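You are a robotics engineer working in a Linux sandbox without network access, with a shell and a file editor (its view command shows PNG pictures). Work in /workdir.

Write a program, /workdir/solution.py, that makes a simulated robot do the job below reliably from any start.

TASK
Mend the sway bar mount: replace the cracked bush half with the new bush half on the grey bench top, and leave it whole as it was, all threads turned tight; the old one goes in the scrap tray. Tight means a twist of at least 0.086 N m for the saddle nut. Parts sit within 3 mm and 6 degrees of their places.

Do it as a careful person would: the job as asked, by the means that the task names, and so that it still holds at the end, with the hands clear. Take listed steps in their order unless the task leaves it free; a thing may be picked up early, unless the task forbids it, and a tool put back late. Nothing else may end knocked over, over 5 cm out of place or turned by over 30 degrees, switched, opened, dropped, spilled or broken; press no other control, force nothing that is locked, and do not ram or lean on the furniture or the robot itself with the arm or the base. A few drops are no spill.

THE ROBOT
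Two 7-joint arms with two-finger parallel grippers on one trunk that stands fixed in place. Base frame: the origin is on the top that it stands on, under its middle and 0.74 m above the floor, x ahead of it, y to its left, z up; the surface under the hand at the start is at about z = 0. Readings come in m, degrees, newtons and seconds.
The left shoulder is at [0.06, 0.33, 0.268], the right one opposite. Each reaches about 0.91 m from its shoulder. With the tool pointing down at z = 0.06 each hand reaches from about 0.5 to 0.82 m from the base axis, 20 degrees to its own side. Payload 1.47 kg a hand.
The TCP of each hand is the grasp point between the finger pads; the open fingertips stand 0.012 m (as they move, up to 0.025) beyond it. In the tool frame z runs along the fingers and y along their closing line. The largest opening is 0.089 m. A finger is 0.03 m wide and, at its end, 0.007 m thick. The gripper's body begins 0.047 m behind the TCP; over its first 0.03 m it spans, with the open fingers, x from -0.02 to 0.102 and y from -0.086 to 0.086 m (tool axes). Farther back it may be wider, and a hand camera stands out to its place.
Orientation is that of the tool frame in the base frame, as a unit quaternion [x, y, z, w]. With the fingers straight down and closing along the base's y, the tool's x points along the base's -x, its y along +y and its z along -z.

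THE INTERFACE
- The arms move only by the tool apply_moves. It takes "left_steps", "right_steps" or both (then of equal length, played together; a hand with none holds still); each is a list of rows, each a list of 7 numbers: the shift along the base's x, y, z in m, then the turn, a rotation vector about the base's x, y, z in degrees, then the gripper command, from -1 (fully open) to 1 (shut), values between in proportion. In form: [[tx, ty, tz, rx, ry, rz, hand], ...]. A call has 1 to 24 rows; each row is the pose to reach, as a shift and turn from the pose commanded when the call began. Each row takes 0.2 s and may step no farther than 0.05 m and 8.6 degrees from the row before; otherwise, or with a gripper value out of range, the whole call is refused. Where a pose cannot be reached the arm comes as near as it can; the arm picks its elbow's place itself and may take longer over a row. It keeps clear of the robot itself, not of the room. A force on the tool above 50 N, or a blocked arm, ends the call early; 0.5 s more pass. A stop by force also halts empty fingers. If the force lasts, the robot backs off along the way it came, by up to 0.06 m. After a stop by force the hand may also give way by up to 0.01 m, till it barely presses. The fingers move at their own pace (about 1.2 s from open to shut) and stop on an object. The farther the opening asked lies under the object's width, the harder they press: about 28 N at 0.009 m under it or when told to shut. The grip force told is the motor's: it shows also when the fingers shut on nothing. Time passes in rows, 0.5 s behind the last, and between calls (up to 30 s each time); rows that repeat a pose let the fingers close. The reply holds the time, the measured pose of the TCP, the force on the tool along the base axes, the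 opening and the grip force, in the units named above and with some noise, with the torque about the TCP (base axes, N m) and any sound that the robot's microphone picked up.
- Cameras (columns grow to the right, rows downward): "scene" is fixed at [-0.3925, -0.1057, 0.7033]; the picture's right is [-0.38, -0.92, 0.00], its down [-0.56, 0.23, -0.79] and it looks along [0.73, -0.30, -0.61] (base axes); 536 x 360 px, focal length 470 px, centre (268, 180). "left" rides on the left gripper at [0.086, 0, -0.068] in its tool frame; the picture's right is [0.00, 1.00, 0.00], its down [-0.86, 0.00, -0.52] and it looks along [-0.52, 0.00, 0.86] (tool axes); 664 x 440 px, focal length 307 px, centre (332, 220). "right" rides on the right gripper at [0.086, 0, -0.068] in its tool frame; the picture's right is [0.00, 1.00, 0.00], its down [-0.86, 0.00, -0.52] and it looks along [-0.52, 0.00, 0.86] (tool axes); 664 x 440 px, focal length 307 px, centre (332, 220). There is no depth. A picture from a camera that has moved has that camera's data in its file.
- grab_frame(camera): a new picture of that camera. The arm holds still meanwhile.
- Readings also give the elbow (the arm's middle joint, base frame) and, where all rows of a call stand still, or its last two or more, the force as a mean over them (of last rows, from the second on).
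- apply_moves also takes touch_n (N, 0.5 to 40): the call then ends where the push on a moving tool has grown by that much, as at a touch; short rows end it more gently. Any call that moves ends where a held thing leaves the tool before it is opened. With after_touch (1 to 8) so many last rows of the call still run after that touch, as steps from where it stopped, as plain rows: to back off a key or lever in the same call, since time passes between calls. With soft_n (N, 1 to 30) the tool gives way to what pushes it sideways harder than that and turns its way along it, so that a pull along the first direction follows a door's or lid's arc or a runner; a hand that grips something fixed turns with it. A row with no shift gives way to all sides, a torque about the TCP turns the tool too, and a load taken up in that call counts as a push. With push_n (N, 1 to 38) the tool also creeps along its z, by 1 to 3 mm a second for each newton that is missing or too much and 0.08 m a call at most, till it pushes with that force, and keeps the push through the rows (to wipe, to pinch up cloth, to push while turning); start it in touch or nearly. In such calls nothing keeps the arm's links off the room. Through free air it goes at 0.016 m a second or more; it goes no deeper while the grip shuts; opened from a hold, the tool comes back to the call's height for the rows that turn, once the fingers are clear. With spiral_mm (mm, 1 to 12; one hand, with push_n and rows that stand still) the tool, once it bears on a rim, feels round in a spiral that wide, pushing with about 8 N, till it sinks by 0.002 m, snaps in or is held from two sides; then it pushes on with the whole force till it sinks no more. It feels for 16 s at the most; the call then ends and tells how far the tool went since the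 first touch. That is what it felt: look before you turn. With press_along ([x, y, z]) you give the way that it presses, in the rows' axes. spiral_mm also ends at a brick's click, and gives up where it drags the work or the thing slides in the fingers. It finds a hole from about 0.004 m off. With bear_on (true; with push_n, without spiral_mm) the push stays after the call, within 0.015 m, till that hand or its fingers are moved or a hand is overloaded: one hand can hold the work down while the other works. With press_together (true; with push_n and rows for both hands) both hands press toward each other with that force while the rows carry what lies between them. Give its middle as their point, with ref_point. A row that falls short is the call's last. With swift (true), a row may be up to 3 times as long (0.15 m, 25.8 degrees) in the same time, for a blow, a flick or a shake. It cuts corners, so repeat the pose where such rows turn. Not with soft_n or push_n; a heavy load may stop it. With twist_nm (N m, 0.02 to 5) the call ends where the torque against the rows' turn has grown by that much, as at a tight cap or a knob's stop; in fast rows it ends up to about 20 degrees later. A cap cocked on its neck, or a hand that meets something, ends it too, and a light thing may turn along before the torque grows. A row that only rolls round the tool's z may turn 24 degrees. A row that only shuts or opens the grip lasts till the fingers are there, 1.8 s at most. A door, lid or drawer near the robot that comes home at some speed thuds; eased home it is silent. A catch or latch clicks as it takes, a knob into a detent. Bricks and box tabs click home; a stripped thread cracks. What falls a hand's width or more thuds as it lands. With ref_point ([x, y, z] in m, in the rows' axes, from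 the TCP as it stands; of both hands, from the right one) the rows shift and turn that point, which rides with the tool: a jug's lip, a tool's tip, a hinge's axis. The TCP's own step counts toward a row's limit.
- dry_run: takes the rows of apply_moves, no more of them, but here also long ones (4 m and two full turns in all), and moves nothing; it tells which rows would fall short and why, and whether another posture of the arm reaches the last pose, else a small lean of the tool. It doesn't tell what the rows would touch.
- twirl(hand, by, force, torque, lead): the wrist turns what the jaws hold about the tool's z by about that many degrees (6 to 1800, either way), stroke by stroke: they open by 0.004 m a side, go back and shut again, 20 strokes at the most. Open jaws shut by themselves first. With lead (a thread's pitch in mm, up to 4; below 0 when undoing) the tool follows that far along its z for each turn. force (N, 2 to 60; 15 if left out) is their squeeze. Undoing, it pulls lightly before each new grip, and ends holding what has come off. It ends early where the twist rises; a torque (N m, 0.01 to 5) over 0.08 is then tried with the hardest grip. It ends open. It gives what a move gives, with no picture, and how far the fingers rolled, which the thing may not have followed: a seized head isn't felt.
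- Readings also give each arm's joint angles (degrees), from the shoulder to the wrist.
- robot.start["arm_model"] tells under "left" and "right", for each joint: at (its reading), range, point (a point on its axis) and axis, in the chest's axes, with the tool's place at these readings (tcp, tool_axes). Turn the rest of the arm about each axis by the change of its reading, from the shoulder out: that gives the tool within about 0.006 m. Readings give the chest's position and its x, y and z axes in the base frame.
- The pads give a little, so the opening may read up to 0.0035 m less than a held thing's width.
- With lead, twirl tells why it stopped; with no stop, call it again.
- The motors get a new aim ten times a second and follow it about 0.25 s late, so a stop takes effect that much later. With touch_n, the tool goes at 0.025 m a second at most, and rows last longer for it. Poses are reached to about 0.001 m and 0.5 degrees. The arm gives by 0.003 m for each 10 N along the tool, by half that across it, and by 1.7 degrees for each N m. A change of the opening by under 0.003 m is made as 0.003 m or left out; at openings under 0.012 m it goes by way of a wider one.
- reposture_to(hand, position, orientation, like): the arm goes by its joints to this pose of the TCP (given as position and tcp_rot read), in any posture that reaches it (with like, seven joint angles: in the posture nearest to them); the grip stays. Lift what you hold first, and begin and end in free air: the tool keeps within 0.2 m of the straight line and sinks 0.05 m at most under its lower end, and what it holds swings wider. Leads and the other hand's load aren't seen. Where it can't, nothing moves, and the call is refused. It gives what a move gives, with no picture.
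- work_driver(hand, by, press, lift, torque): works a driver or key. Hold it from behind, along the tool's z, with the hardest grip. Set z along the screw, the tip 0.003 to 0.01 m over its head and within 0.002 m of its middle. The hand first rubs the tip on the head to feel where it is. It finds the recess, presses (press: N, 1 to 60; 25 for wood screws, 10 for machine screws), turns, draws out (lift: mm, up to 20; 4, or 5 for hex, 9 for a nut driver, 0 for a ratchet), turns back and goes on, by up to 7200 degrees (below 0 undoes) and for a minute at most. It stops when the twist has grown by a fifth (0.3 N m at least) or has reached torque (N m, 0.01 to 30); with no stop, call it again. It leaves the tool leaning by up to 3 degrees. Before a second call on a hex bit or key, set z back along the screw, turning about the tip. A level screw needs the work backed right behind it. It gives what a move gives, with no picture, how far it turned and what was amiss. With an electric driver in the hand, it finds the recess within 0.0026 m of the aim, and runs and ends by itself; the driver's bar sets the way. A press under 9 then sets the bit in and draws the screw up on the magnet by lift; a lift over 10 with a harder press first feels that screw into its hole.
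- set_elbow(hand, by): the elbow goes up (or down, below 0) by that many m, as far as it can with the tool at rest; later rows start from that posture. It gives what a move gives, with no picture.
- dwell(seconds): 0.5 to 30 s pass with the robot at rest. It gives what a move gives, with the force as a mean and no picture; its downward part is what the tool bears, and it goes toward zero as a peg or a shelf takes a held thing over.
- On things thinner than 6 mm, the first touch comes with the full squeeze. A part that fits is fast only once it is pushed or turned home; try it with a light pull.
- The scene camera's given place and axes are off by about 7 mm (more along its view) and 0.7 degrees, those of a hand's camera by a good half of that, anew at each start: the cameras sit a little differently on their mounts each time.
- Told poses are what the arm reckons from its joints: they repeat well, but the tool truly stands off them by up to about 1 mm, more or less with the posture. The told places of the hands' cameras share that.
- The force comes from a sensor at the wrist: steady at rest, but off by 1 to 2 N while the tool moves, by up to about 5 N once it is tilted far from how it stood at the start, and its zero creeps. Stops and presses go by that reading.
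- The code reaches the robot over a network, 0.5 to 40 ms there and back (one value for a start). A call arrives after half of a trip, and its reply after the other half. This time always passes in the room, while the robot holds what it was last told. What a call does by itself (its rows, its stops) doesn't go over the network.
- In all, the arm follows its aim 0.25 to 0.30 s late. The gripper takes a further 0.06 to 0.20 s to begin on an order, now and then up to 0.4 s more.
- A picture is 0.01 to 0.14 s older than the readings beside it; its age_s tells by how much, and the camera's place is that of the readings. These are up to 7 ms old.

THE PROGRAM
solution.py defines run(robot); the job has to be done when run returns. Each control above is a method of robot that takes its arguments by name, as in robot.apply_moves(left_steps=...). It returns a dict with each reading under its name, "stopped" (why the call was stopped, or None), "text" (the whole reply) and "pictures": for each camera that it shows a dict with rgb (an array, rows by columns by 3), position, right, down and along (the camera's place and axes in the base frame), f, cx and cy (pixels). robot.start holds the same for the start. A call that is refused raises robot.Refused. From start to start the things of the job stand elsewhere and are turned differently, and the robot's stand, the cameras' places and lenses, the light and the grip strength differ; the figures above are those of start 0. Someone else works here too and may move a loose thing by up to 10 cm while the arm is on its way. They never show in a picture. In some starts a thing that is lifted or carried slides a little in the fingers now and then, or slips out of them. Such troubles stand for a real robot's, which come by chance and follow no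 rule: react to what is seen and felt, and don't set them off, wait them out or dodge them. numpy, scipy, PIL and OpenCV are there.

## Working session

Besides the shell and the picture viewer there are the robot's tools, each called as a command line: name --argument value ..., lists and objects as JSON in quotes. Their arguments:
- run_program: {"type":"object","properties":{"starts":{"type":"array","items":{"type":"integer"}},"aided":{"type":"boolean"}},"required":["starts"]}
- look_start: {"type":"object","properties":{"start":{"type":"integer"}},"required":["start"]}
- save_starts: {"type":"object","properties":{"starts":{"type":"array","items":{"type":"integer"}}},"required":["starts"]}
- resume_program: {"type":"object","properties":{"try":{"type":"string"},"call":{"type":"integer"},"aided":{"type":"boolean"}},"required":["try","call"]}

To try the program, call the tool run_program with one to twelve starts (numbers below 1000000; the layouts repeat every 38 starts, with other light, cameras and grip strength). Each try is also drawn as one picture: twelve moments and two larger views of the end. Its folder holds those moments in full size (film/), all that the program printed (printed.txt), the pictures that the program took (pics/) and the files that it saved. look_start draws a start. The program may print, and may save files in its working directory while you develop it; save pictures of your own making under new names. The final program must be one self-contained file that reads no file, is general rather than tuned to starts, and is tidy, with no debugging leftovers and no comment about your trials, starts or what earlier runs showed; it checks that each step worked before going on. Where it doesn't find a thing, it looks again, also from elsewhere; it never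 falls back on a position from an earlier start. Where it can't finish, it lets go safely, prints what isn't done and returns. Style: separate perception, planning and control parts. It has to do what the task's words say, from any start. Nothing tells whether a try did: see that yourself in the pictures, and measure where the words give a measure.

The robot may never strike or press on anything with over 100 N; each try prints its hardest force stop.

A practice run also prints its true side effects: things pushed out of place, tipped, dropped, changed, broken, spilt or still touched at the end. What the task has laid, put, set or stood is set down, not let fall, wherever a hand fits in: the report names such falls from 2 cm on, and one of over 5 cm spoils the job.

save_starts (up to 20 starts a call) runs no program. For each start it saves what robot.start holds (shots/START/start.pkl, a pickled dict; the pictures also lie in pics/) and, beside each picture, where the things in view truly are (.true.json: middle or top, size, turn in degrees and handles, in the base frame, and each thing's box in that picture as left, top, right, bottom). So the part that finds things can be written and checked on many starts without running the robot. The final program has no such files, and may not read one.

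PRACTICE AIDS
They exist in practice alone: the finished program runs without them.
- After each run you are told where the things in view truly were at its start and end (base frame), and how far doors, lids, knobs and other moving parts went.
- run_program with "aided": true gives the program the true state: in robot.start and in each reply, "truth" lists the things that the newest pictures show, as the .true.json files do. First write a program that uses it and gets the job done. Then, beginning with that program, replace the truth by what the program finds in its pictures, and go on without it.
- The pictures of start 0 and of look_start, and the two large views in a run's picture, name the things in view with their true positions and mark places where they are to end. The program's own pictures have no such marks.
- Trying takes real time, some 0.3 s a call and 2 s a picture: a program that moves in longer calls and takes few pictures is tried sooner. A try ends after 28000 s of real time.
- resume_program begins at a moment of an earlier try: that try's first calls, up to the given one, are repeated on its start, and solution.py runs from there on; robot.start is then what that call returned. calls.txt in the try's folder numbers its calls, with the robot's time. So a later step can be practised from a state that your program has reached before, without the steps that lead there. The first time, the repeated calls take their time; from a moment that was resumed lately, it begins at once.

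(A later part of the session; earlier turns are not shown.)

```bash
cd /workdir; cat > summ.py <<'E'
import json,pickle,numpy as np
for s in range(38):
    t=json.load(open(f'shots/{s}/pics/000_scene.true.json'))['things']
    d=pickle.load(open(f'shots/{s}/start.pkl','rb'))
    out=[]
    for x in t:
        if x['name'] in('tray','bar stub'): continue
        if x['name']=='saddle nut': continue
        out.append(f"{x['name'][:9]} {x['centre']} y{x['yaw']:.0f} t{x['tilt']}")
    print(s,' | '.join(out))
    print('     ',d['left_position'],d['right_position'],d['chest position'],d['scene']['position'] if 'scene' in d else None, [ (x['name'],x['size']) for x in t if x['name'] in ('bar stub','saddle clamp','cracked bush half','saddle nut','scrap tray','leaflet')][:8] if s<38 else '')
E
python3 summ.py
```

```text
0 bush half [0.204, -0.476, 0.014] y85 t0 | bush half [0.212, -0.255, 0.063] y-45 t180 | saddle cl [0.212, -0.255, 0.066] y-45 t0 | cracked b [0.212, -0.255, 0.034] y-45 t0 | leaflet [0.404, -0.029, 0.133] y-42 t0 | scrap tra [0.422, -0.352, 0.015] y152 t0
      [0.3866, -0.0619, 0.3332] [0.3718, -0.5223, 0.3136] [-0.0001, -0.0001, 0.268] None [('bar stub', [0.053, 0.124, 0.046]), ('saddle clamp', [0.164, 0.032, 0.034]), ('saddle nut', [0.021, 0.02, 0.013]), ('saddle nut', [0.021, 0.02, 0.013]), ('cracked bush half', [0.065, 0.044, 0.029]), ('leaflet', [0.42, 0.193, 0.265]), ('scrap tray', [0.15, 0.12, 0.03])]
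1 bush half [0.262, -0.457, 0.014] y-160 t0 | bush half [0.212, -0.255, 0.063] y-45 t180 | saddle cl [0.212, -0.255, 0.066] y-45 t0 | cracked b [0.212, -0.255, 0.034] y-45 t0 | leaflet [0.29, -0.056, 0.133] y-44 t0 | scrap tra [0.513, -0.337, 0.015] y-54 t0
      [0.3875, -0.0523, 0.2997] [0.3729, -0.5215, 0.2969] [0.0, 0.0001, 0.268] None [('bar stub', [0.053, 0.124, 0.046]), ('saddle clamp', [0.164, 0.032, 0.034]), ('saddle nut', [0.021, 0.02, 0.013]), ('cracked bush half', [0.065, 0.044, 0.029]), ('leaflet', [0.42, 0.193, 0.265]), ('scrap tray', [0.15, 0.12, 0.03])]
2 bush half [0.241, -0.507, 0.014] y-102 t0 | bush half [0.212, -0.255, 0.063] y-45 t180 | saddle cl [0.212, -0.255, 0.066] y-45 t0 | cracked b [0.212, -0.255, 0.034] y-45 t0 | leaflet [0.311, -0.036, 0.133] y-43 t0 | scrap tra [0.4, -0.399, 0.015] y12 t0
      [0.4627, -0.012, 0.2848] [0.3517, -0.4124, 0.3359] [-0.0001, -0.0002, 0.268] None [('bar stub', [0.053, 0.124, 0.046]), ('saddle clamp', [0.164, 0.032, 0.034]), ('saddle nut', [0.021, 0.02, 0.013]), ('saddle nut', [0.021, 0.02, 0.013]), ('cracked bush half', [0.065, 0.044, 0.029]), ('leaflet', [0.42, 0.193, 0.265]), ('scrap tray', [0.15, 0.12, 0.03])]
3 bush half [0.248, -0.391, 0.014] y-146 t0 | bush half [0.212, -0.255, 0.063] y-45 t180 | saddle cl [0.212, -0.255, 0.066] y-45 t0 | cracked b [0.212, -0.255, 0.034] y-45 t0 | leaflet [0.342, -0.043, 0.133] y-44 t0 | scrap tra [0.532, -0.321, 0.015] y-70 t0
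      [0.3838, -0.0771, 0.3492] [0.4008, -0.5001, 0.3182] [-0.0001, 0.0, 0.268] None [('bar stub', [0.053, 0.124, 0.046]), ('saddle clamp', [0.164, 0.032, 0.034]), ('saddle nut', [0.021, 0.02, 0.013]), ('saddle nut', [0.021, 0.02, 0.013]), ('cracked bush half', [0.065, 0.044, 0.029]), ('leaflet', [0.42, 0.193, 0.265]), ('scrap tray', [0.15, 0.12, 0.03])]
4 bush half [0.224, -0.444, 0.014] y-36 t0 | bush half [0.212, -0.255, 0.063] y-45 t180 | saddle cl [0.212, -0.255, 0.066] y-45 t0 | cracked b [0.212, -0.255, 0.034] y-45 t0 | leaflet [0.35, -0.024, 0.133] y-38 t0 | scrap tra [0.487, -0.406, 0.015] y-32 t0
      [0.3194, -0.0269, 0.3702] [0.3416, -0.4983, 0.3707] [-0.0, -0.0, 0.2681] None [('bar stub', [0.053, 0.124, 0.046]), ('saddle clamp', [0.164, 0.032, 0.034]), ('saddle nut', [0.021, 0.02, 0.013]), ('saddle nut', [0.021, 0.02, 0.013]), ('cracked bush half', [0.065, 0.044, 0.029]), ('leaflet', [0.42, 0.193, 0.265]), ('scrap tray', [0.15, 0.12, 0.03])]
5 bush half [0.222, -0.468, 0.014] y-131 t0 | bush half [0.212, -0.255, 0.063] y-45 t180 | saddle cl [0.212, -0.255, 0.066] y-45 t0 | cracked b [0.212, -0.255, 0.034] y-45 t0 | leaflet [0.268, -0.018, 0.133] y-47 t0 | scrap tra [0.445, -0.399, 0.015] y-8 t0
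      [0.3866, -0.0608, 0.3227] [0.3783, -0.5173, 0.326] [-0.0001, -0.0002, 0.2681] None [('bar stub', [0.053, 0.124, 0.046]), ('saddle clamp', [0.164, 0.032, 0.034]), ('saddle nut', [0.021, 0.02, 0.013]), ('saddle nut', [0.021, 0.02, 0.013]), ('cracked bush half', [0.065, 0.044, 0.029]), ('leaflet', [0.42, 0.193, 0.265]), ('scrap tray', [0.15, 0.12, 0.03])]
6 bush half [0.292, -0.52, 0.014] y142 t0 | bush half [0.212, -0.255, 0.063] y-45 t180 | saddle cl [0.212, -0.255, 0.066] y-45 t0 | cracked b [0.212, -0.255, 0.034] y-45 t0 | leaflet [0.372, -0.015, 0.133] y-54 t0 | scrap tra [0.54, -0.318, 0.015] y-18 t0
      [0.3911, -0.02, 0.3682] [0.4205, -0.4577, 0.304] [0.0001, 0.0001, 0.268] None [('bar stub', [0.053, 0.124, 0.046]), ('saddle clamp', [0.164, 0.032, 0.034]), ('saddle nut', [0.021, 0.02, 0.013]), ('saddle nut', [0.021, 0.02, 0.013]), ('cracked bush half', [0.065, 0.044, 0.029]), ('leaflet', [0.42, 0.193, 0.265]), ('scrap tray', [0.15, 0.12, 0.03])]
7 bush half [0.331, -0.486, 0.014] y-79 t0 | bush half [0.212, -0.255, 0.063] y-45 t180 | saddle cl [0.212, -0.255, 0.066] y-45 t0 | cracked b [0.212, -0.255, 0.034] y-45 t0 | leaflet [0.322, -0.002, 0.133] y-48 t0 | scrap tra [0.466, -0.355, 0.015] y-70 t0
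      [0.3915, -0.0131, 0.2675] [0.4136, -0.4897, 0.2817] [0.0001, 0.0001, 0.2679] None [('bar stub', [0.053, 0.124, 0.046]), ('saddle clamp', [0.164, 0.032, 0.034]), ('saddle nut', [0.021, 0.02, 0.013]), ('saddle nut', [0.021, 0.02, 0.013]), ('cracked bush half', [0.065, 0.044, 0.029]), ('leaflet', [0.42, 0.193, 0.265]), ('scrap tray', [0.15, 0.12, 0.03])]
8 bush half [0.195, -0.456, 0.014] y-97 t0 | bush half [0.212, -0.255, 0.063] y-45 t180 | saddle cl [0.212, -0.255, 0.066] y-45 t0 | leaflet [0.51, -0.108, 0.133] y-45 t0 | scrap tra [0.407, -0.351, 0.015] y136 t0
      [0.3846, -0.0743, 0.3304] [0.3613, -0.5292, 0.3212] [-0.0001, -0.0, 0.2681] None [('bar stub', [0.053, 0.124, 0.046]), ('saddle clamp', [0.164, 0.032, 0.034]), ('saddle nut', [0.021, 0.02, 0.013]), ('saddle nut', [0.021, 0.02, 0.013]), ('leaflet', [0.42, 0.193, 0.265]), ('scrap tray', [0.15, 0.12, 0.03])]
9 bush half [0.32, -0.27, 0.014] y-44 t0 | bush half [0.212, -0.255, 0.063] y-45 t180 | saddle cl [0.212, -0.255, 0.066] y-45 t0 | cracked b [0.212, -0.255, 0.034] y-45 t0 | leaflet [0.412, -0.035, 0.133] y-49 t0 | scrap tra [0.307, -0.51, 0.015] y30 t0
      [0.4626, -0.0131, 0.2628] [0.3457, -0.4257, 0.333] [0.0002, -0.0002, 0.2679] None [('bar stub', [0.053, 0.124, 0.046]), ('saddle clamp', [0.164, 0.032, 0.034]), ('saddle nut', [0.021, 0.02, 0.013]), ('saddle nut', [0.021, 0.02, 0.013]), ('cracked bush half', [0.065, 0.044, 0.029]), ('leaflet', [0.42, 0.193, 0.265]), ('scrap tray', [0.15, 0.12, 0.03])]
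10 bush half [0.256, -0.373, 0.014] y-52 t0 | bush half [0.177, -0.219, 0.063] y-45 t180 | saddle cl [0.177, -0.219, 0.066] y-45 t0 | cracked b [0.177, -0.219, 0.034] y-45 t0 | leaflet [0.288, 0.0, 0.133] y-57 t0 | scrap tra [0.427, -0.452, 0.015] y-23 t0
      [0.3845, -0.0768, 0.3413] [0.3256, -0.4934, 0.3037] [0.0, 0.0, 0.2679] None [('bar stub', [0.053, 0.124, 0.046]), ('saddle clamp', [0.164, 0.032, 0.034]), ('saddle nut', [0.021, 0.02, 0.013]), ('saddle nut', [0.021, 0.02, 0.013]), ('cracked bush half', [0.065, 0.044, 0.029]), ('leaflet', [0.42, 0.193, 0.265]), ('scrap tray', [0.15, 0.12, 0.03])]
11 bush half [0.263, -0.445, 0.014] y1 t0 | bush half [0.212, -0.255, 0.063] y-45 t180 | saddle cl [0.212, -0.255, 0.066] y-45 t0 | cracked b [0.212, -0.255, 0.034] y-45 t0 | scrap tra [0.406, -0.392, 0.015] y-52 t0 | leaflet [0.357, 0.012, 0.133] y-39 t0
      [0.3165, -0.0489, 0.3711] [0.3447, -0.4774, 0.2737] [0.0002, 0.0001, 0.2678] None [('bar stub', [0.053, 0.124, 0.046]), ('saddle clamp', [0.164, 0.032, 0.034]), ('saddle nut', [0.021, 0.02, 0.013]), ('cracked bush half', [0.065, 0.044, 0.029]), ('scrap tray', [0.15, 0.12, 0.03]), ('leaflet', [0.42, 0.193, 0.265])]
12 bush half [0.015, -0.206, 0.014] y133 t0 | bush half [0.17, 0.07, 0.063] y-90 t180 | saddle cl [0.17, 0.07, 0.066] y-90 t0 | leaflet [0.502, 0.159, 0.133] y-89 t0 | scrap tra [0.185, -0.115, 0.015] y-174 t0
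      [0.4291, 0.1742, 0.2934] [0.3696, -0.1287, 0.3659] [-0.0001, 0.0001, 0.268] None [('bar stub', [0.053, 0.124, 0.046]), ('saddle clamp', [0.164, 0.032, 0.034]), ('saddle nut', [0.021, 0.02, 0.013]), ('saddle nut', [0.021, 0.02, 0.013]), ('leaflet', [0.42, 0.193, 0.265]), ('scrap tray', [0.15, 0.12, 0.03])]
13 bush half [0.255, -0.464, 0.014] y-163 t0 | bush half [0.212, -0.255, 0.063] y-45 t180 | saddle cl [0.212, -0.255, 0.066] y-45 t0 | cracked b [0.212, -0.255, 0.034] y-45 t0 | leaflet [0.347, -0.081, 0.133] y-45 t0 | scrap tra [0.369, -0.541, 0.015] y-127 t0
      [0.3177, -0.0393, 0.3708] [0.387, -0.5294, 0.3138] [0.0002, 0.0001, 0.268] None [('bar stub', [0.053, 0.124, 0.046]), ('saddle clamp', [0.164, 0.032, 0.034]), ('saddle nut', [0.021, 0.02, 0.013]), ('saddle nut', [0.021, 0.02, 0.013]), ('cracked bush half', [0.065, 0.044, 0.029]), ('leaflet', [0.42, 0.193, 0.265]), ('scrap tray', [0.15, 0.12, 0.03])]
14 bush half [0.331, -0.352, 0.014] y-88 t0 | bush half [0.212, -0.255, 0.063] y-45 t180 | saddle cl [0.212, -0.255, 0.066] y-45 t0 | cracked b [0.212, -0.255, 0.034] y-45 t0 | leaflet [0.392, -0.046, 0.133] y-41 t0 | scrap tra [0.474, -0.511, 0.015] y-29 t0
      [0.385, -0.0722, 0.348] [0.3602, -0.5213, 0.3291] [-0.0, -0.0, 0.2681] None [('bar stub', [0.053, 0.124, 0.046]), ('saddle clamp', [0.164, 0.032, 0.034]), ('saddle nut', [0.021, 0.02, 0.013]), ('saddle nut', [0.021, 0.02, 0.013]), ('cracked bush half', [0.065, 0.044, 0.029]), ('leaflet', [0.42, 0.193, 0.265]), ('scrap tray', [0.15, 0.12, 0.03])]
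15 bush half [0.193, -0.396, 0.014] y58 t0 | bush half [0.212, -0.255, 0.063] y-45 t180 | saddle cl [0.212, -0.255, 0.066] y-45 t0 | cracked b [0.212, -0.255, 0.034] y-45 t0 | leaflet [0.344, -0.101, 0.133] y-51 t0 | scrap tra [0.376, -0.437, 0.015] y-61 t0
      [0.3858, -0.0671, 0.3548] [0.3633, -0.5281, 0.3504] [-0.0, -0.0001, 0.2681] None [('bar stub', [0.053, 0.124, 0.046]), ('saddle clamp', [0.164, 0.032, 0.034]), ('saddle nut', [0.021, 0.02, 0.013]), ('saddle nut', [0.021, 0.02, 0.013]), ('cracked bush half', [0.065, 0.044, 0.029]), ('leaflet', [0.42, 0.193, 0.265]), ('scrap tray', [0.15, 0.12, 0.03])]
16 bush half [0.248, -0.517, 0.014] y-33 t0 | bush half [0.212, -0.255, 0.063] y-45 t180 | saddle cl [0.212, -0.255, 0.066] y-45 t0 | cracked b [0.212, -0.255, 0.034] y-45 t0 | leaflet [0.47, -0.121, 0.133] y-55 t0 | scrap tra [0.418, -0.402, 0.015] y-51 t0
      [0.3908, -0.0234, 0.3597] [0.3599, -0.3939, 0.3359] [0.0, -0.0, 0.2681] None [('bar stub', [0.053, 0.124, 0.046]), ('saddle clamp', [0.164, 0.032, 0.034]), ('saddle nut', [0.021, 0.02, 0.013]), ('saddle nut', [0.021, 0.02, 0.013]), ('cracked bush half', [0.065, 0.044, 0.029]), ('leaflet', [0.42, 0.193, 0.265]), ('scrap tray', [0.15, 0.12, 0.03])]
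17 bush half [0.321, -0.194, 0.014] y60 t0 | bush half [0.212, -0.255, 0.063] y-45 t180 | saddle cl [0.212, -0.255, 0.066] y-45 t0 | cracked b [0.212, -0.255, 0.034] y-45 t0 | scrap tra [0.374, -0.508, 0.015] y-79 t0 | leaflet [0.513, -0.126, 0.133] y-49 t0
      [0.3168, -0.0486, 0.371] [0.4268, -0.4778, 0.2964] [0.0001, -0.0001, 0.2678] None [('bar stub', [0.053, 0.124, 0.046]), ('saddle clamp', [0.164, 0.032, 0.034]), ('saddle nut', [0.021, 0.02, 0.013]), ('saddle nut', [0.021, 0.02, 0.013]), ('cracked bush half', [0.065, 0.044, 0.029]), ('scrap tray', [0.15, 0.12, 0.03]), ('leaflet', [0.42, 0.193, 0.265])]
18 bush half [0.215, -0.419, 0.014] y147 t0 | bush half [0.212, -0.255, 0.063] y-45 t180 | saddle cl [0.212, -0.255, 0.066] y-45 t0 | cracked b [0.212, -0.255, 0.034] y-45 t0 | leaflet [0.401, -0.039, 0.133] y-34 t0 | scrap tra [0.412, -0.37, 0.015] y-36 t0
      [0.3866, -0.0635, 0.3393] [0.3499, -0.4469, 0.34] [0.0001, 0.0001, 0.2681] None [('bar stub', [0.053, 0.124, 0.046]), ('saddle clamp', [0.164, 0.032, 0.034]), ('saddle nut', [0.021, 0.02, 0.013]), ('saddle nut', [0.021, 0.02, 0.013]), ('cracked bush half', [0.065, 0.044, 0.029]), ('leaflet', [0.42, 0.193, 0.265]), ('scrap tray', [0.15, 0.12, 0.03])]
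19 bush half [0.186, -0.448, 0.014] y111 t0 | bush half [0.212, -0.255, 0.063] y-45 t180 | saddle cl [0.212, -0.255, 0.066] y-45 t0 | cracked b [0.212, -0.255, 0.034] y-45 t0 | leaflet [0.465, -0.045, 0.133] y-41 t0 | scrap tra [0.444, -0.538, 0.015] y-56 t0
      [0.3873, -0.0605, 0.2937] [0.4336, -0.4719, 0.2664] [0.0, -0.0, 0.2679] None [('bar stub', [0.053, 0.124, 0.046]), ('saddle clamp', [0.164, 0.032, 0.034]), ('saddle nut', [0.021, 0.02, 0.013]), ('cracked bush half', [0.065, 0.044, 0.029]), ('leaflet', [0.42, 0.193, 0.265]), ('scrap tray', [0.15, 0.12, 0.03])]
20 bush half [0.018, -0.182, 0.014] y-31 t0 | bush half [0.17, -0.03, 0.063] y-90 t180 | saddle cl [0.17, -0.03, 0.066] y-90 t0 | leaflet [0.492, -0.118, 0.133] y-95 t0 | scrap tra [0.256, -0.291, 0.015] y-95 t0
      [0.3185, -0.0346, 0.3711] [0.35, -0.5366, 0.3538] [0.0001, -0.0, 0.2678] None [('bar stub', [0.053, 0.124, 0.046]), ('saddle clamp', [0.164, 0.032, 0.034]), ('saddle nut', [0.021, 0.02, 0.013]), ('saddle nut', [0.021, 0.02, 0.013]), ('leaflet', [0.42, 0.193, 0.265]), ('scrap tray', [0.15, 0.12, 0.03])]
21 bush half [0.296, -0.508, 0.014] y20 t0 | bush half [0.212, -0.255, 0.063] y-45 t180 | saddle cl [0.212, -0.255, 0.066] y-45 t0 | cracked b [0.212, -0.255, 0.034] y-45 t0 | leaflet [0.329, -0.024, 0.133] y-60 t0 | scrap tra [0.559, -0.367, 0.015] y-26 t0
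      [0.4535, -0.0917, 0.283] [0.4397, -0.4557, 0.2663] [0.0001, 0.0, 0.268] None [('bar stub', [0.053, 0.124, 0.046]), ('saddle clamp', [0.164, 0.032, 0.034]), ('saddle nut', [0.021, 0.02, 0.013]), ('saddle nut', [0.021, 0.02, 0.013]), ('cracked bush half', [0.065, 0.044, 0.029]), ('leaflet', [0.42, 0.193, 0.265]), ('scrap tray', [0.15, 0.12, 0.03])]
22 bush half [0.367, -0.333, 0.014] y-72 t0 | bush half [0.212, -0.255, 0.063] y-45 t180 | saddle cl [0.212, -0.255, 0.066] y-45 t0 | cracked b [0.212, -0.255, 0.034] y-45 t0 | leaflet [0.472, -0.073, 0.133] y-35 t0 | scrap tra [0.437, -0.454, 0.015] y-44 t0
      [0.455, -0.083, 0.2878] [0.3569, -0.4256, 0.3668] [-0.0002, -0.0001, 0.2681] None [('bar stub', [0.053, 0.124, 0.046]), ('saddle clamp', [0.164, 0.032, 0.034]), ('saddle nut', [0.021, 0.02, 0.013]), ('saddle nut', [0.021, 0.02, 0.013]), ('cracked bush half', [0.065, 0.044, 0.029]), ('leaflet', [0.42, 0.193, 0.265]), ('scrap tray', [0.15, 0.12, 0.03])]
23 bush half [0.301, -0.395, 0.014] y82 t0 | bush half [0.212, -0.255, 0.063] y-45 t180 | saddle cl [0.212, -0.255, 0.066] y-45 t0 | cracked b [0.212, -0.255, 0.034] y-45 t0 | leaflet [0.377, -0.083, 0.133] y-29 t0 | scrap tra [0.454, -0.482, 0.015] y49 t0
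      [0.3899, -0.0414, 0.2892] [0.43, -0.4744, 0.2905] [0.0, -0.0001, 0.268] None [('bar stub', [0.053, 0.124, 0.046]), ('saddle clamp', [0.164, 0.032, 0.034]), ('saddle nut', [0.021, 0.02, 0.013]), ('saddle nut', [0.021, 0.02, 0.013]), ('cracked bush half', [0.065, 0.044, 0.029]), ('leaflet', [0.42, 0.193, 0.265]), ('scrap tray', [0.15, 0.12, 0.03])]
24 bush half [0.25, -0.481, 0.014] y-91 t0 | bush half [0.212, -0.255, 0.063] y-45 t180 | saddle cl [0.212, -0.255, 0.066] y-45 t0 | cracked b [0.212, -0.255, 0.034] y-45 t0 | leaflet [0.522, -0.121, 0.133] y-38 t0 | scrap tra [0.427, -0.336, 0.015] y-42 t0
      [0.4629, -0.0066, 0.3215] [0.3744, -0.3936, 0.3023] [0.0001, 0.0, 0.2681] None [('bar stub', [0.053, 0.124, 0.046]), ('saddle clamp', [0.164, 0.032, 0.034]), ('saddle nut', [0.021, 0.02, 0.013]), ('saddle nut', [0.021, 0.02, 0.013]), ('cracked bush half', [0.065, 0.044, 0.029]), ('leaflet', [0.42, 0.193, 0.265]), ('scrap tray', [0.15, 0.12, 0.03])]
25 bush half [0.236, -0.523, 0.014] y-85 t0 | bush half [0.212, -0.255, 0.063] y-45 t180 | saddle cl [0.212, -0.255, 0.066] y-45 t0 | cracked b [0.212, -0.255, 0.034] y-45 t0 | leaflet [0.373, -0.01, 0.133] y-38 t0 | scrap tra [0.375, -0.403, 0.015] y-148 t0
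      [0.4613, -0.0347, 0.2411] [0.3404, -0.4214, 0.3587] [0.0001, -0.0, 0.2678] None [('bar stub', [0.053, 0.124, 0.046]), ('saddle clamp', [0.164, 0.032, 0.034]), ('saddle nut', [0.021, 0.02, 0.013]), ('saddle nut', [0.021, 0.02, 0.013]), ('cracked bush half', [0.065, 0.044, 0.029]), ('leaflet', [0.42, 0.193, 0.265]), ('scrap tray', [0.15, 0.12, 0.03])]
26 bush half [0.209, -0.39, 0.014] y-17 t0 | bush half [0.212, -0.255, 0.063] y-45 t180 | saddle cl [0.212, -0.255, 0.066] y-45 t0 | cracked b [0.212, -0.255, 0.034] y-45 t0 | leaflet [0.413, -0.05, 0.133] y-38 t0 | scrap tra [0.355, -0.536, 0.015] y-141 t0
      [0.4627, -0.0057, 0.3635] [0.4568, -0.4828, 0.318] [0.0, 0.0003, 0.2679] None [('bar stub', [0.053, 0.124, 0.046]), ('saddle clamp', [0.164, 0.032, 0.034]), ('saddle nut', [0.021, 0.02, 0.013]), ('saddle nut', [0.021, 0.02, 0.013]), ('cracked bush half', [0.065, 0.044, 0.029]), ('leaflet', [0.42, 0.193, 0.265]), ('scrap tray', [0.15, 0.12, 0.03])]
27 bush half [0.109, -0.007, 0.014] y-107 t0 | bush half [0.17, 0.17, 0.063] y-90 t180 | saddle cl [0.17, 0.17, 0.066] y-90 t0 | leaflet [0.464, 0.248, 0.133] y-79 t0 | scrap tra [0.236, -0.177, 0.015] y-73 t0
      [0.4486, 0.4917, 0.3397] [0.3909, 0.0286, 0.3673] [-0.0001, 0.0, 0.268] None [('bar stub', [0.053, 0.124, 0.046]), ('saddle clamp', [0.164, 0.032, 0.034]), ('saddle nut', [0.021, 0.02, 0.013]), ('saddle nut', [0.021, 0.02, 0.013]), ('leaflet', [0.42, 0.193, 0.265]), ('scrap tray', [0.15, 0.12, 0.03])]
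28 bush half [0.32, -0.272, 0.014] y-61 t0 | bush half [0.212, -0.255, 0.063] y-45 t180 | saddle cl [0.212, -0.255, 0.066] y-45 t0 | cracked b [0.212, -0.255, 0.034] y-45 t0 | leaflet [0.331, 0.002, 0.133] y-48 t0 | scrap tra [0.407, -0.425, 0.015] y-21 t0
      [0.4564, -0.0766, 0.2686] [0.445, -0.479, 0.3187] [0.0, -0.0, 0.268] None [('bar stub', [0.053, 0.124, 0.046]), ('saddle clamp', [0.164, 0.032, 0.034]), ('saddle nut', [0.021, 0.02, 0.013]), ('saddle nut', [0.021, 0.02, 0.013]), ('cracked bush half', [0.065, 0.044, 0.029]), ('leaflet', [0.42, 0.193, 0.265]), ('scrap tray', [0.15, 0.12, 0.03])]
29 bush half [0.197, -0.389, 0.014] y-95 t0 | bush half [0.212, -0.255, 0.063] y-45 t180 | saddle cl [0.212, -0.255, 0.066] y-45 t0 | cracked b [0.212, -0.255, 0.034] y-45 t0 | leaflet [0.361, -0.033, 0.133] y-54 t0 | scrap tra [0.337, -0.482, 0.015] y76 t0
      [0.4623, -0.0161, 0.354] [0.3335, -0.4842, 0.3673] [0.0001, -0.0, 0.268] None [('bar stub', [0.053, 0.124, 0.046]), ('saddle clamp', [0.164, 0.032, 0.034]), ('saddle nut', [0.021, 0.02, 0.013]), ('saddle nut', [0.021, 0.02, 0.013]), ('cracked bush half', [0.065, 0.044, 0.029]), ('leaflet', [0.42, 0.193, 0.265]), ('scrap tray', [0.15, 0.12, 0.03])]
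30 bush half [0.37, -0.355, 0.014] y52 t0 | bush half [0.212, -0.255, 0.063] y-45 t180 | saddle cl [0.212, -0.255, 0.066] y-45 t0 | cracked b [0.212, -0.255, 0.034] y-45 t0 | leaflet [0.382, 0.003, 0.133] y-53 t0 | scrap tra [0.399, -0.519, 0.015] y-42 t0
      [0.389, -0.0433, 0.3021] [0.3834, -0.4767, 0.3247] [-0.0001, -0.0, 0.268] None [('bar stub', [0.053, 0.124, 0.046]), ('saddle clamp', [0.164, 0.032, 0.034]), ('saddle nut', [0.021, 0.02, 0.013]), ('saddle nut', [0.021, 0.02, 0.013]), ('cracked bush half', [0.065, 0.044, 0.029]), ('leaflet', [0.42, 0.193, 0.265]), ('scrap tray', [0.15, 0.12, 0.03])]
31 bush half [0.233, -0.427, 0.014] y-144 t0 | bush half [0.212, -0.255, 0.063] y-45 t180 | saddle cl [0.212, -0.255, 0.066] y-45 t0 | cracked b [0.212, -0.255, 0.034] y-45 t0 | leaflet [0.37, 0.017, 0.133] y-37 t0 | scrap tra [0.441, -0.506, 0.015] y-32 t0
      [0.3866, -0.062, 0.318] [0.4536, -0.4841, 0.2637] [0.0001, -0.0, 0.2681] None [('bar stub', [0.053, 0.124, 0.046]), ('saddle clamp', [0.164, 0.032, 0.034]), ('saddle nut', [0.021, 0.02, 0.013]), ('saddle nut', [0.021, 0.02, 0.013]), ('cracked bush half', [0.065, 0.044, 0.029]), ('leaflet', [0.42, 0.193, 0.265]), ('scrap tray', [0.15, 0.12, 0.03])]
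32 bush half [0.288, -0.456, 0.014] y-8 t0 | bush half [0.177, -0.219, 0.063] y-45 t180 | saddle cl [0.177, -0.219, 0.066] y-45 t0 | cracked b [0.177, -0.219, 0.034] y-45 t0 | leaflet [0.347, -0.001, 0.133] y-59 t0 | scrap tra [0.505, -0.367, 0.015] y-45 t0
      [0.3874, -0.0563, 0.327] [0.35, -0.5044, 0.3497] [0.0001, 0.0002, 0.268] None [('bar stub', [0.053, 0.124, 0.046]), ('saddle clamp', [0.164, 0.032, 0.034]), ('saddle nut', [0.021, 0.02, 0.013]), ('saddle nut', [0.021, 0.02, 0.013]), ('cracked bush half', [0.065, 0.044, 0.029]), ('leaflet', [0.42, 0.193, 0.265]), ('scrap tray', [0.15, 0.12, 0.03])]
33 bush half [0.19, -0.437, 0.014] y7 t0 | bush half [0.212, -0.255, 0.063] y-45 t180 | saddle cl [0.212, -0.255, 0.066] y-45 t0 | cracked b [0.212, -0.255, 0.034] y-45 t0 | leaflet [0.27, -0.001, 0.133] y-51 t0 | scrap tra [0.568, -0.34, 0.015] y-8 t0
      [0.3195, -0.0298, 0.37] [0.3641, -0.4103, 0.3111] [-0.0, -0.0, 0.268] None [('bar stub', [0.053, 0.124, 0.046]), ('saddle clamp', [0.164, 0.032, 0.034]), ('saddle nut', [0.021, 0.02, 0.013]), ('saddle nut', [0.021, 0.02, 0.013]), ('cracked bush half', [0.065, 0.044, 0.029]), ('leaflet', [0.42, 0.193, 0.265]), ('scrap tray', [0.15, 0.12, 0.03])]
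34 bush half [0.166, -0.452, 0.014] y-1 t0 | bush half [0.212, -0.255, 0.063] y-45 t180 | saddle cl [0.212, -0.255, 0.066] y-45 t0 | cracked b [0.212, -0.255, 0.034] y-45 t0 | leaflet [0.438, -0.093, 0.133] y-61 t0 | scrap tra [0.377, -0.428, 0.015] y26 t0
      [0.4629, -0.0194, 0.3281] [0.415, -0.5021, 0.3387] [-0.0001, -0.0, 0.2679] None [('bar stub', [0.053, 0.124, 0.046]), ('saddle clamp', [0.164, 0.032, 0.034]), ('saddle nut', [0.021, 0.02, 0.013]), ('saddle nut', [0.021, 0.02, 0.013]), ('cracked bush half', [0.065, 0.044, 0.029]), ('leaflet', [0.42, 0.193, 0.265]), ('scrap tray', [0.15, 0.12, 0.03])]
35 bush half [0.008, -0.116, 0.014] y118 t0 | bush half [0.17, 0.17, 0.063] y-90 t180 | saddle cl [0.17, 0.17, 0.066] y-90 t0 | leaflet [0.474, 0.25, 0.133] y-82 t0 | scrap tra [0.213, -0.09, 0.015] y-81 t0
      [0.356, 0.4254, 0.3678] [0.3904, 0.0314, 0.3323] [0.0001, -0.0001, 0.2679] None [('bar stub', [0.053, 0.124, 0.046]), ('saddle clamp', [0.164, 0.032, 0.034]), ('leaflet', [0.42, 0.193, 0.265]), ('scrap tray', [0.15, 0.12, 0.03])]
36 bush half [0.366, -0.348, 0.014] y-48 t0 | bush half [0.212, -0.255, 0.063] y-45 t180 | saddle cl [0.212, -0.255, 0.066] y-45 t0 | cracked b [0.212, -0.255, 0.034] y-45 t0 | leaflet [0.403, -0.128, 0.133] y-58 t0 | scrap tra [0.345, -0.526, 0.015] y2 t0
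      [0.4629, -0.0108, 0.312] [0.4113, -0.5153, 0.3116] [-0.0001, 0.0002, 0.268] None [('bar stub', [0.053, 0.124, 0.046]), ('saddle clamp', [0.164, 0.032, 0.034]), ('saddle nut', [0.021, 0.02, 0.013]), ('saddle nut', [0.021, 0.02, 0.013]), ('cracked bush half', [0.065, 0.044, 0.029]), ('leaflet', [0.42, 0.193, 0.265]), ('scrap tray', [0.15, 0.12, 0.03])]
37 bush half [0.291, -0.493, 0.014] y-73 t0 | bush half [0.212, -0.255, 0.063] y-45 t180 | saddle cl [0.212, -0.255, 0.066] y-45 t0 | cracked b [0.212, -0.255, 0.034] y-45 t0 | leaflet [0.3, 0.01, 0.133] y-40 t0 | scrap tra [0.484, -0.29, 0.015] y-83 t0
      [0.3873, -0.0585, 0.2953] [0.2887, -0.4251, 0.3081] [-0.0002, -0.0001, 0.268] None [('bar stub', [0.053, 0.124, 0.046]), ('saddle clamp', [0.164, 0.032, 0.034]), ('saddle nut', [0.021, 0.02, 0.013]), ('saddle nut', [0.021, 0.02, 0.013]), ('cracked bush half', [0.065, 0.044, 0.029]), ('leaflet', [0.42, 0.193, 0.265]), ('scrap tray', [0.15, 0.12, 0.03])]
```

```bash
cd /workdir; cat > mont.py <<'E'
import sys,numpy as np
from PIL import Image,ImageDraw
def mont(files,out,cols=3,scale=1.0,labels=None):
    ims=[Image.open(f).convert('RGB') if isinstance(f,str) else Image.fromarray(f) for f in files]
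    w=int(max(i.width for i in ims)*scale);h=int(max(i.height for i in ims)*scale)
    rows=(len(ims)+cols-1)//cols
    M=Image.new('RGB',(w*cols,h*rows))
    for k,i in enumerate(ims):
        i=i.resize((int(i.width*scale),int(i.height*scale)),Image.LANCZOS)
        ImageDraw.Draw(i).text((3,3),str(labels[k]) if labels else str(k),fill=(0,255,0))
        M.paste(i,((k%cols)*w,(k//cols)*h))
    M.save(out)
E
python3 -c "
from mont import *
mont([f'shots/{s}/pics/000_scene.png' for s in range(12)],'pics/m0.png',3,labels=list(range(12)))
"
```

```text
(no output)
```

View /workdir/pics/m0.png

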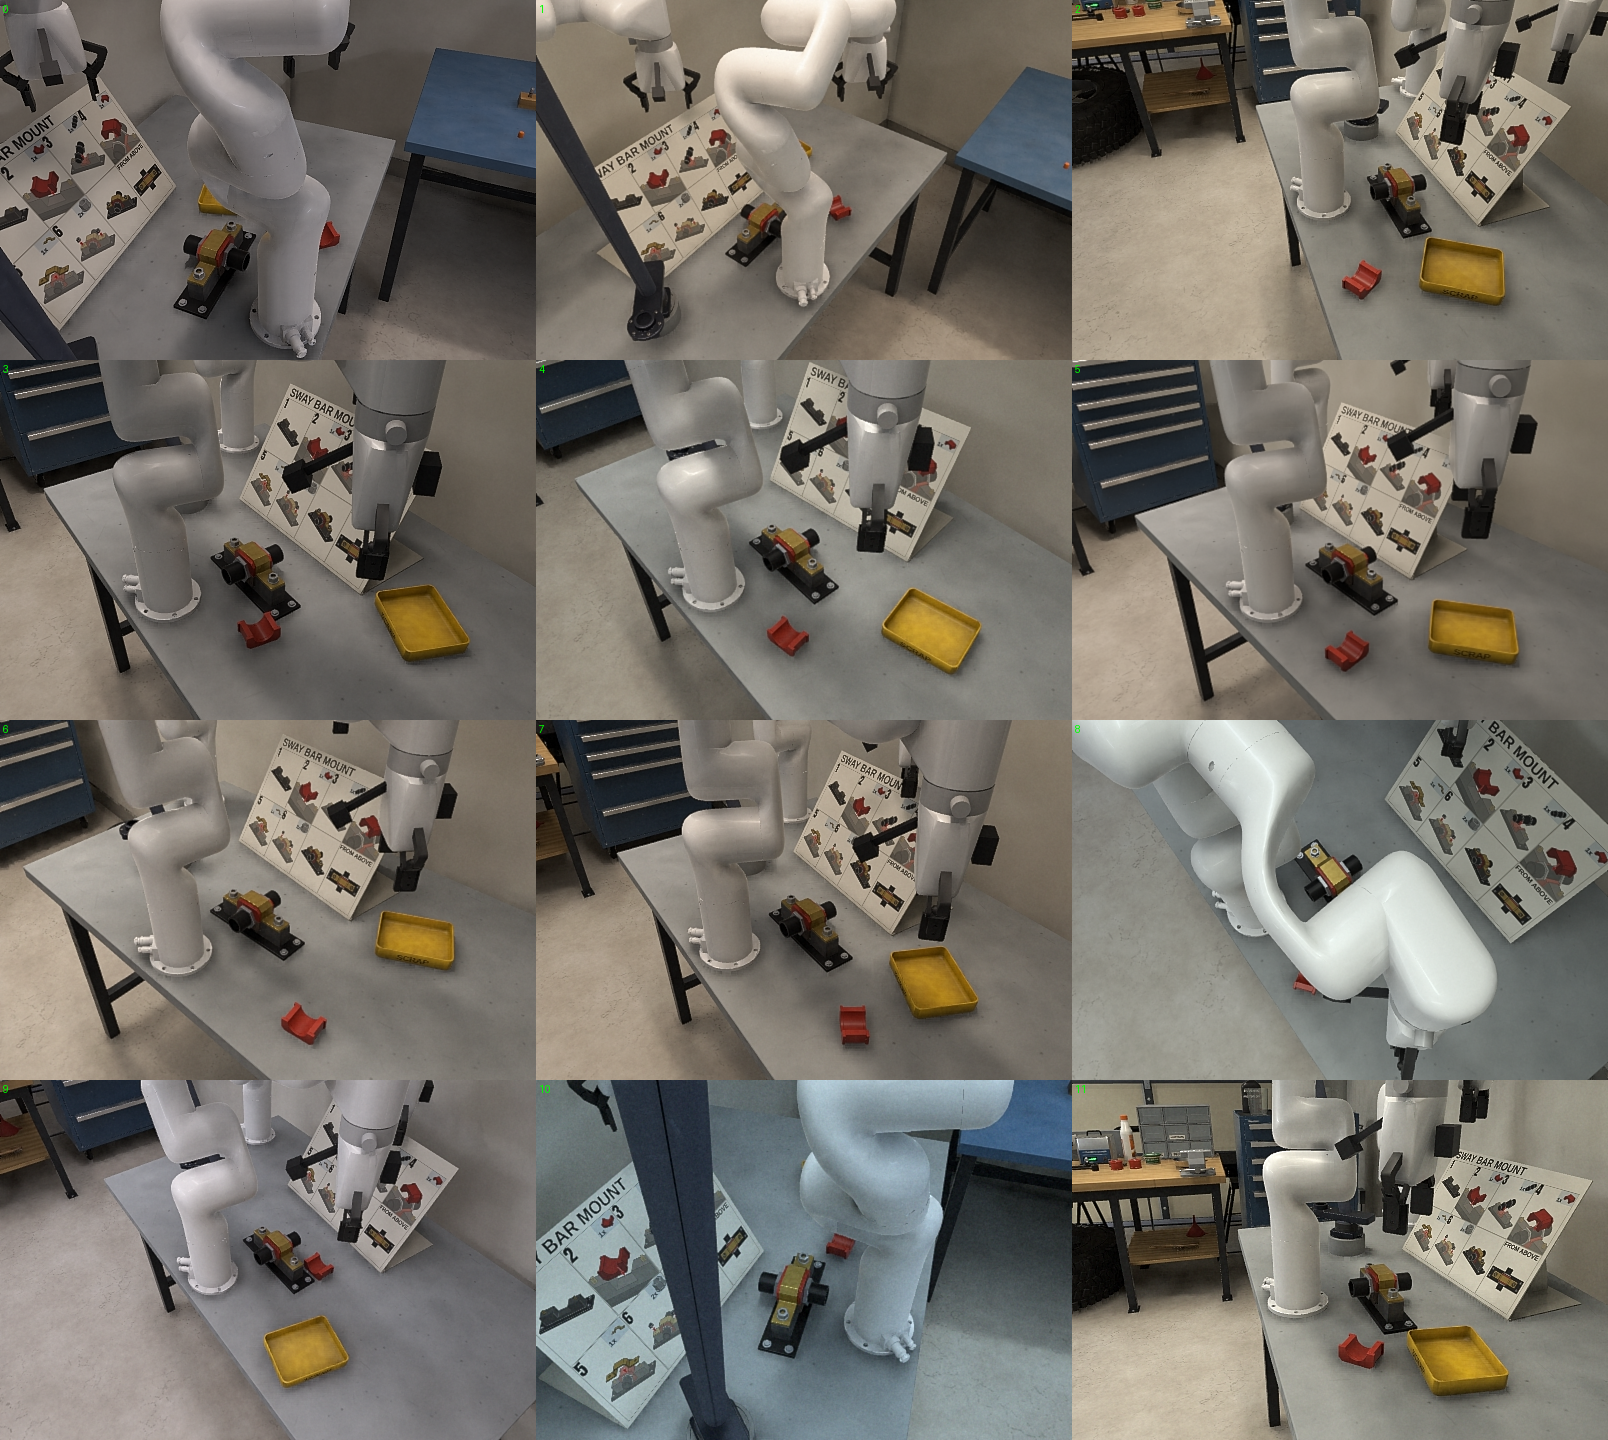

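```bash
cd /workdir; python3 -c "
from mont import *
L=[12,20,27,35,13,15,16,17,32,33,36,37]
mont([f'shots/{s}/pics/000_scene.png' for s in L],'pics/m0.png',3,labels=L)
import pickle
for s in range(38):
    d=pickle.load(open(f'shots/{s}/start.pkl','rb'))
    p=d['pictures']
    print(s,p['scene']['position'],p['scene']['along'],p['scene']['f'],p['scene']['rgb'].shape,p['left']['f'],p['right']['f'],p['left']['rgb'].shape,d['arm_model']['right']['point'][0],d['arm_model']['left']['point'][0],d['left_tcp_rot'],d['right_tcp_rot'])
"
```

```text
0 [-0.3925 -0.1057  0.7033] [ 0.7314 -0.3022 -0.6113] 469.5 (360, 536, 3) 306.6 306.6 (440, 664, 3) [0.06, -0.33, 0.0] [0.06, 0.33, 0.0] [0.0, 1.0, 0.0, 0.0] [0.001, 1.0, 0.0, 0.0]
1 [-0.6524 -0.2064  0.9491] [ 0.7408 -0.1168 -0.6615] 494.5 (360, 536, 3) 306.6 306.6 (440, 664, 3) [0.06, -0.33, 0.0] [0.06, 0.33, 0.0] [0.001, 1.0, 0.0, 0.0] [0.001, 1.0, 0.001, 0.0]
2 [ 0.4541 -0.9896  0.6584] [-0.3606  0.7087 -0.6065] 429.2 (360, 536, 3) 306.6 306.6 (440, 664, 3) [0.06, -0.33, 0.0] [0.06, 0.33, 0.0] [0.0, 1.0, 0.0, 0.0] [-0.001, 1.0, -0.001, 0.0]
3 [ 0.3538 -0.9687  0.674 ] [-0.1159  0.7882 -0.6044] 493.2 (360, 536, 3) 306.6 306.6 (440, 664, 3) [0.06, -0.33, 0.0] [0.06, 0.33, 0.0] [0.0, 1.0, 0.0, 0.001] [0.001, 1.0, 0.0, 0.001]
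4 [ 0.3    -0.96    0.7817] [-0.0587  0.7096 -0.7022] 485.6 (360, 536, 3) 306.6 306.6 (440, 664, 3) [0.06, -0.33, 0.0] [0.06, 0.33, 0.0] [0.0, 1.0, 0.0, 0.0] [0.001, 1.0, 0.001, 0.001]
5 [ 0.2578 -1.0532  0.6083] [-0.0606  0.8419 -0.5362] 467.1 (360, 536, 3) 306.6 306.6 (440, 664, 3) [0.06, -0.33, 0.0] [0.06, 0.33, 0.0] [0.0, 1.0, 0.0, 0.0] [0.001, 1.0, 0.0, 0.0]
6 [ 0.2081 -1.0233  0.7019] [ 0.0246  0.7814 -0.6235] 478.8 (360, 536, 3) 306.6 306.6 (440, 664, 3) [0.06, -0.33, 0.0] [0.06, 0.33, 0.0] [0.0, 1.0, 0.0, 0.0] [0.0, 1.0, 0.0, 0.0]
7 [ 0.3209 -0.9827  0.6349] [-0.1445  0.7941 -0.5904] 442.4 (360, 536, 3) 306.6 306.6 (440, 664, 3) [0.06, -0.33, 0.0] [0.06, 0.33, 0.0] [0.0, 1.0, 0.0, 0.0] [0.004, 1.0, -0.001, 0.002]
8 [ 0.2837 -0.6127  0.9656] [-0.0478  0.3126 -0.9487] 478.9 (360, 536, 3) 306.6 306.6 (440, 664, 3) [0.06, -0.33, 0.0] [0.06, 0.33, 0.0] [0.0, 1.0, 0.0, 0.0] [0.0, 1.0, 0.0, 0.0]
9 [ 0.2806 -0.9175  0.7743] [-0.1016  0.6469 -0.7558] 392.8 (360, 536, 3) 306.6 306.6 (440, 664, 3) [0.06, -0.33, 0.0] [0.06, 0.33, 0.0] [0.0, 1.0, 0.0, 0.0] [0.002, 1.0, -0.001, 0.0]
10 [-0.3212  0.0352  0.7576] [ 0.5784 -0.3264 -0.7476] 494.5 (360, 536, 3) 306.6 306.6 (440, 664, 3) [0.06, -0.33, 0.0] [0.06, 0.33, 0.0] [-0.001, 1.0, 0.0, -0.001] [0.0, 1.0, 0.0, 0.0]
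11 [ 0.5539 -1.0383  0.4516] [-0.4437  0.8143 -0.3741] 463.7 (360, 536, 3) 306.6 306.6 (440, 664, 3) [0.06, -0.33, 0.0] [0.06, 0.33, 0.0] [0.001, 1.0, 0.0, 0.0] [0.001, 1.0, 0.0, -0.001]
12 [-0.0716  0.0765  1.0515] [ 0.2804 -0.0537 -0.9584] 447.6 (360, 536, 3) 306.6 306.6 (440, 664, 3) [0.06, -0.33, 0.0] [0.06, 0.33, 0.0] [-0.001, 1.0, -0.001, -0.001] [-0.001, 1.0, 0.0, 0.0]
13 [ 0.3151 -1.0913  0.6129] [-0.1469  0.8095 -0.5684] 399.6 (360, 536, 3) 306.6 306.6 (440, 664, 3) [0.06, -0.33, 0.0] [0.06, 0.33, 0.0] [0.0, 1.0, 0.0, 0.0] [0.0, 1.0, 0.0, 0.0]
14 [ 0.3646 -0.9294  0.7786] [-0.1374  0.6173 -0.7747] 402.7 (360, 536, 3) 306.6 306.6 (440, 664, 3) [0.06, -0.33, 0.0] [0.06, 0.33, 0.0] [0.0, 1.0, -0.001, 0.0] [0.001, 1.0, 0.0, 0.0]
15 [ 0.3721 -1.0837  0.4771] [-0.2804  0.8643 -0.4176] 435.9 (360, 536, 3) 306.6 306.6 (440, 664, 3) [0.06, -0.33, 0.0] [0.06, 0.33, 0.0] [0.001, 1.0, 0.0, 0.0] [0.0, 1.0, 0.0, 0.0]
16 [ 0.1951 -0.9919  0.7774] [ 0.0035  0.7247 -0.689 ] 487.9 (360, 536, 3) 306.6 306.6 (440, 664, 3) [0.06, -0.33, 0.0] [0.06, 0.33, 0.0] [0.0, 1.0, 0.0, 0.0] [0.0, 1.0, 0.0, 0.0]
17 [ 0.2799 -1.0726  0.6465] [-0.0443  0.8019 -0.5958] 411.3 (360, 536, 3) 306.6 306.6 (440, 664, 3) [0.06, -0.33, 0.0] [0.06, 0.33, 0.0] [0.0, 1.0, 0.0, 0.0] [0.0, 1.0, 0.0, 0.0]
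18 [ 0.4007 -0.9554  0.6767] [-0.2392  0.7456 -0.6221] 457.6 (360, 536, 3) 306.6 306.6 (440, 664, 3) [0.06, -0.33, 0.0] [0.06, 0.33, 0.0] [0.0, 1.0, 0.0, 0.0] [0.002, 1.0, 0.001, 0.001]
19 [ 0.6253 -1.431   0.786 ] [-0.3081  0.8009 -0.5135] 494.5 (360, 536, 3) 306.6 306.6 (440, 664, 3) [0.06, -0.33, 0.0] [0.06, 0.33, 0.0] [0.0, 1.0, 0.0, 0.0] [0.0, 1.0, 0.0, 0.0]
20 [-0.0708 -0.2268  1.0606] [ 0.1368  0.1122 -0.9842] 461.4 (360, 536, 3) 306.6 306.6 (440, 664, 3) [0.06, -0.33, 0.0] [0.06, 0.33, 0.0] [0.0, 1.0, 0.0, 0.0] [0.0, 1.0, 0.002, 0.0]
21 [ 0.1582 -0.8598  0.8835] [ 0.0756  0.59   -0.8039] 458.1 (360, 536, 3) 306.6 306.6 (440, 664, 3) [0.06, -0.33, 0.0] [0.06, 0.33, 0.0] [0.0, 1.0, 0.0, 0.0] [0.0, 1.0, 0.0, 0.0]
22 [ 0.5152 -0.8778  0.7152] [-0.29    0.6504 -0.702 ] 388.0 (360, 536, 3) 306.6 306.6 (440, 664, 3) [0.06, -0.33, 0.0] [0.06, 0.33, 0.0] [0.0, 1.0, 0.0, 0.0] [0.001, 1.0, 0.0, 0.0]
23 [ 0.5981 -1.2627  0.8324] [-0.2908  0.7561 -0.5863] 494.5 (360, 536, 3) 306.6 306.6 (440, 664, 3) [0.06, -0.33, 0.0] [0.06, 0.33, 0.0] [0.0, 1.0, 0.0, 0.0] [0.0, 1.0, -0.003, -0.002]
24 [ 0.6063 -0.8517  0.7508] [-0.4456  0.5857 -0.6771] 472.7 (360, 536, 3) 306.6 306.6 (440, 664, 3) [0.06, -0.33, 0.0] [0.06, 0.33, 0.0] [0.001, 1.0, 0.001, 0.0] [0.0, 1.0, 0.001, 0.0]
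25 [ 0.5806 -0.96    0.6512] [-0.4844  0.656  -0.5788] 456.7 (360, 536, 3) 306.6 306.6 (440, 664, 3) [0.06, -0.33, 0.0] [0.06, 0.33, 0.0] [0.0, 1.0, 0.0, 0.0] [0.0, 1.0, 0.001, 0.0]
26 [ 0.5401 -1.0221  0.6477] [-0.3552  0.7218 -0.594 ] 405.6 (360, 536, 3) 306.6 306.6 (440, 664, 3) [0.06, -0.33, 0.0] [0.06, 0.33, 0.0] [0.0, 1.0, 0.0, 0.0] [0.0, 1.0, -0.001, 0.0]
27 [-0.145   0.0683  1.0828] [ 0.3578  0.0067 -0.9338] 494.5 (360, 536, 3) 306.6 306.6 (440, 664, 3) [0.06, -0.33, 0.0] [0.06, 0.33, 0.0] [0.0, 1.0, 0.0, 0.001] [0.001, 1.0, 0.0, 0.0]
28 [ 0.4711 -0.9381  0.6024] [-0.3461  0.7236 -0.5971] 380.1 (360, 536, 3) 306.6 306.6 (440, 664, 3) [0.06, -0.33, 0.0] [0.06, 0.33, 0.0] [0.0, 1.0, 0.0, 0.0] [0.001, 1.0, 0.0, 0.0]
29 [ 0.1932 -1.0693  0.5011] [-0.0433  0.8837 -0.466 ] 405.6 (360, 536, 3) 306.6 306.6 (440, 664, 3) [0.06, -0.33, 0.0] [0.06, 0.33, 0.0] [0.001, 1.0, -0.001, 0.0] [0.001, 1.0, 0.0, 0.0]
30 [ 0.3048 -1.0157  0.7024] [-0.1256  0.738  -0.6631] 398.3 (360, 536, 3) 306.6 306.6 (440, 664, 3) [0.06, -0.33, 0.0] [0.06, 0.33, 0.0] [0.0, 1.0, 0.0, 0.0] [0.001, 1.0, 0.001, 0.0]
31 [ 0.34   -0.9725  0.7975] [-0.1394  0.6565 -0.7413] 404.6 (360, 536, 3) 306.6 306.6 (440, 664, 3) [0.06, -0.33, 0.0] [0.06, 0.33, 0.0] [0.0, 1.0, 0.0, 0.0] [0.0, 1.0, 0.0, 0.0]
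32 [ 0.2059 -0.8897  0.8374] [ 0.0125  0.6597 -0.7514] 494.5 (360, 536, 3) 306.6 306.6 (440, 664, 3) [0.06, -0.33, 0.0] [0.06, 0.33, 0.0] [0.0, 1.0, 0.0, 0.0] [0.0, 1.0, 0.0, 0.0]
33 [ 0.1497 -0.914   0.8365] [ 0.1202  0.6548 -0.7462] 494.5 (360, 536, 3) 306.6 306.6 (440, 664, 3) [0.06, -0.33, 0.0] [0.06, 0.33, 0.0] [0.0, 1.0, 0.002, 0.0] [0.0, 1.0, -0.001, 0.0]
34 [ 0.2355 -1.0919  0.5996] [-0.1106  0.8478 -0.5187] 466.8 (360, 536, 3) 306.6 306.6 (440, 664, 3) [0.06, -0.33, 0.0] [0.06, 0.33, 0.0] [0.0, 1.0, 0.0, 0.001] [0.0, 1.0, -0.002, 0.0]
35 [-0.0448 -0.0767  1.0456] [ 0.1743  0.1364 -0.9752] 287.9 (360, 536, 3) 306.6 306.6 (440, 664, 3) [0.06, -0.33, 0.0] [0.06, 0.33, 0.0] [0.001, 1.0, 0.0, 0.0] [0.0, 1.0, 0.001, 0.0]
36 [ 0.124  -1.1031  0.4585] [ 0.1008  0.9041 -0.4152] 411.9 (360, 536, 3) 306.6 306.6 (440, 664, 3) [0.06, -0.33, 0.0] [0.06, 0.33, 0.0] [0.0, 1.0, 0.0, 0.0] [0.0, 1.0, 0.0, 0.0]
37 [ 0.4967 -0.9671  0.5901] [-0.3397  0.7447 -0.5744] 494.5 (360, 536, 3) 306.6 306.6 (440, 664, 3) [0.06, -0.33, 0.0] [0.06, 0.33, 0.0] [0.0, 1.0, 0.0, 0.0] [0.0, 1.0, 0.0, 0.0]
```

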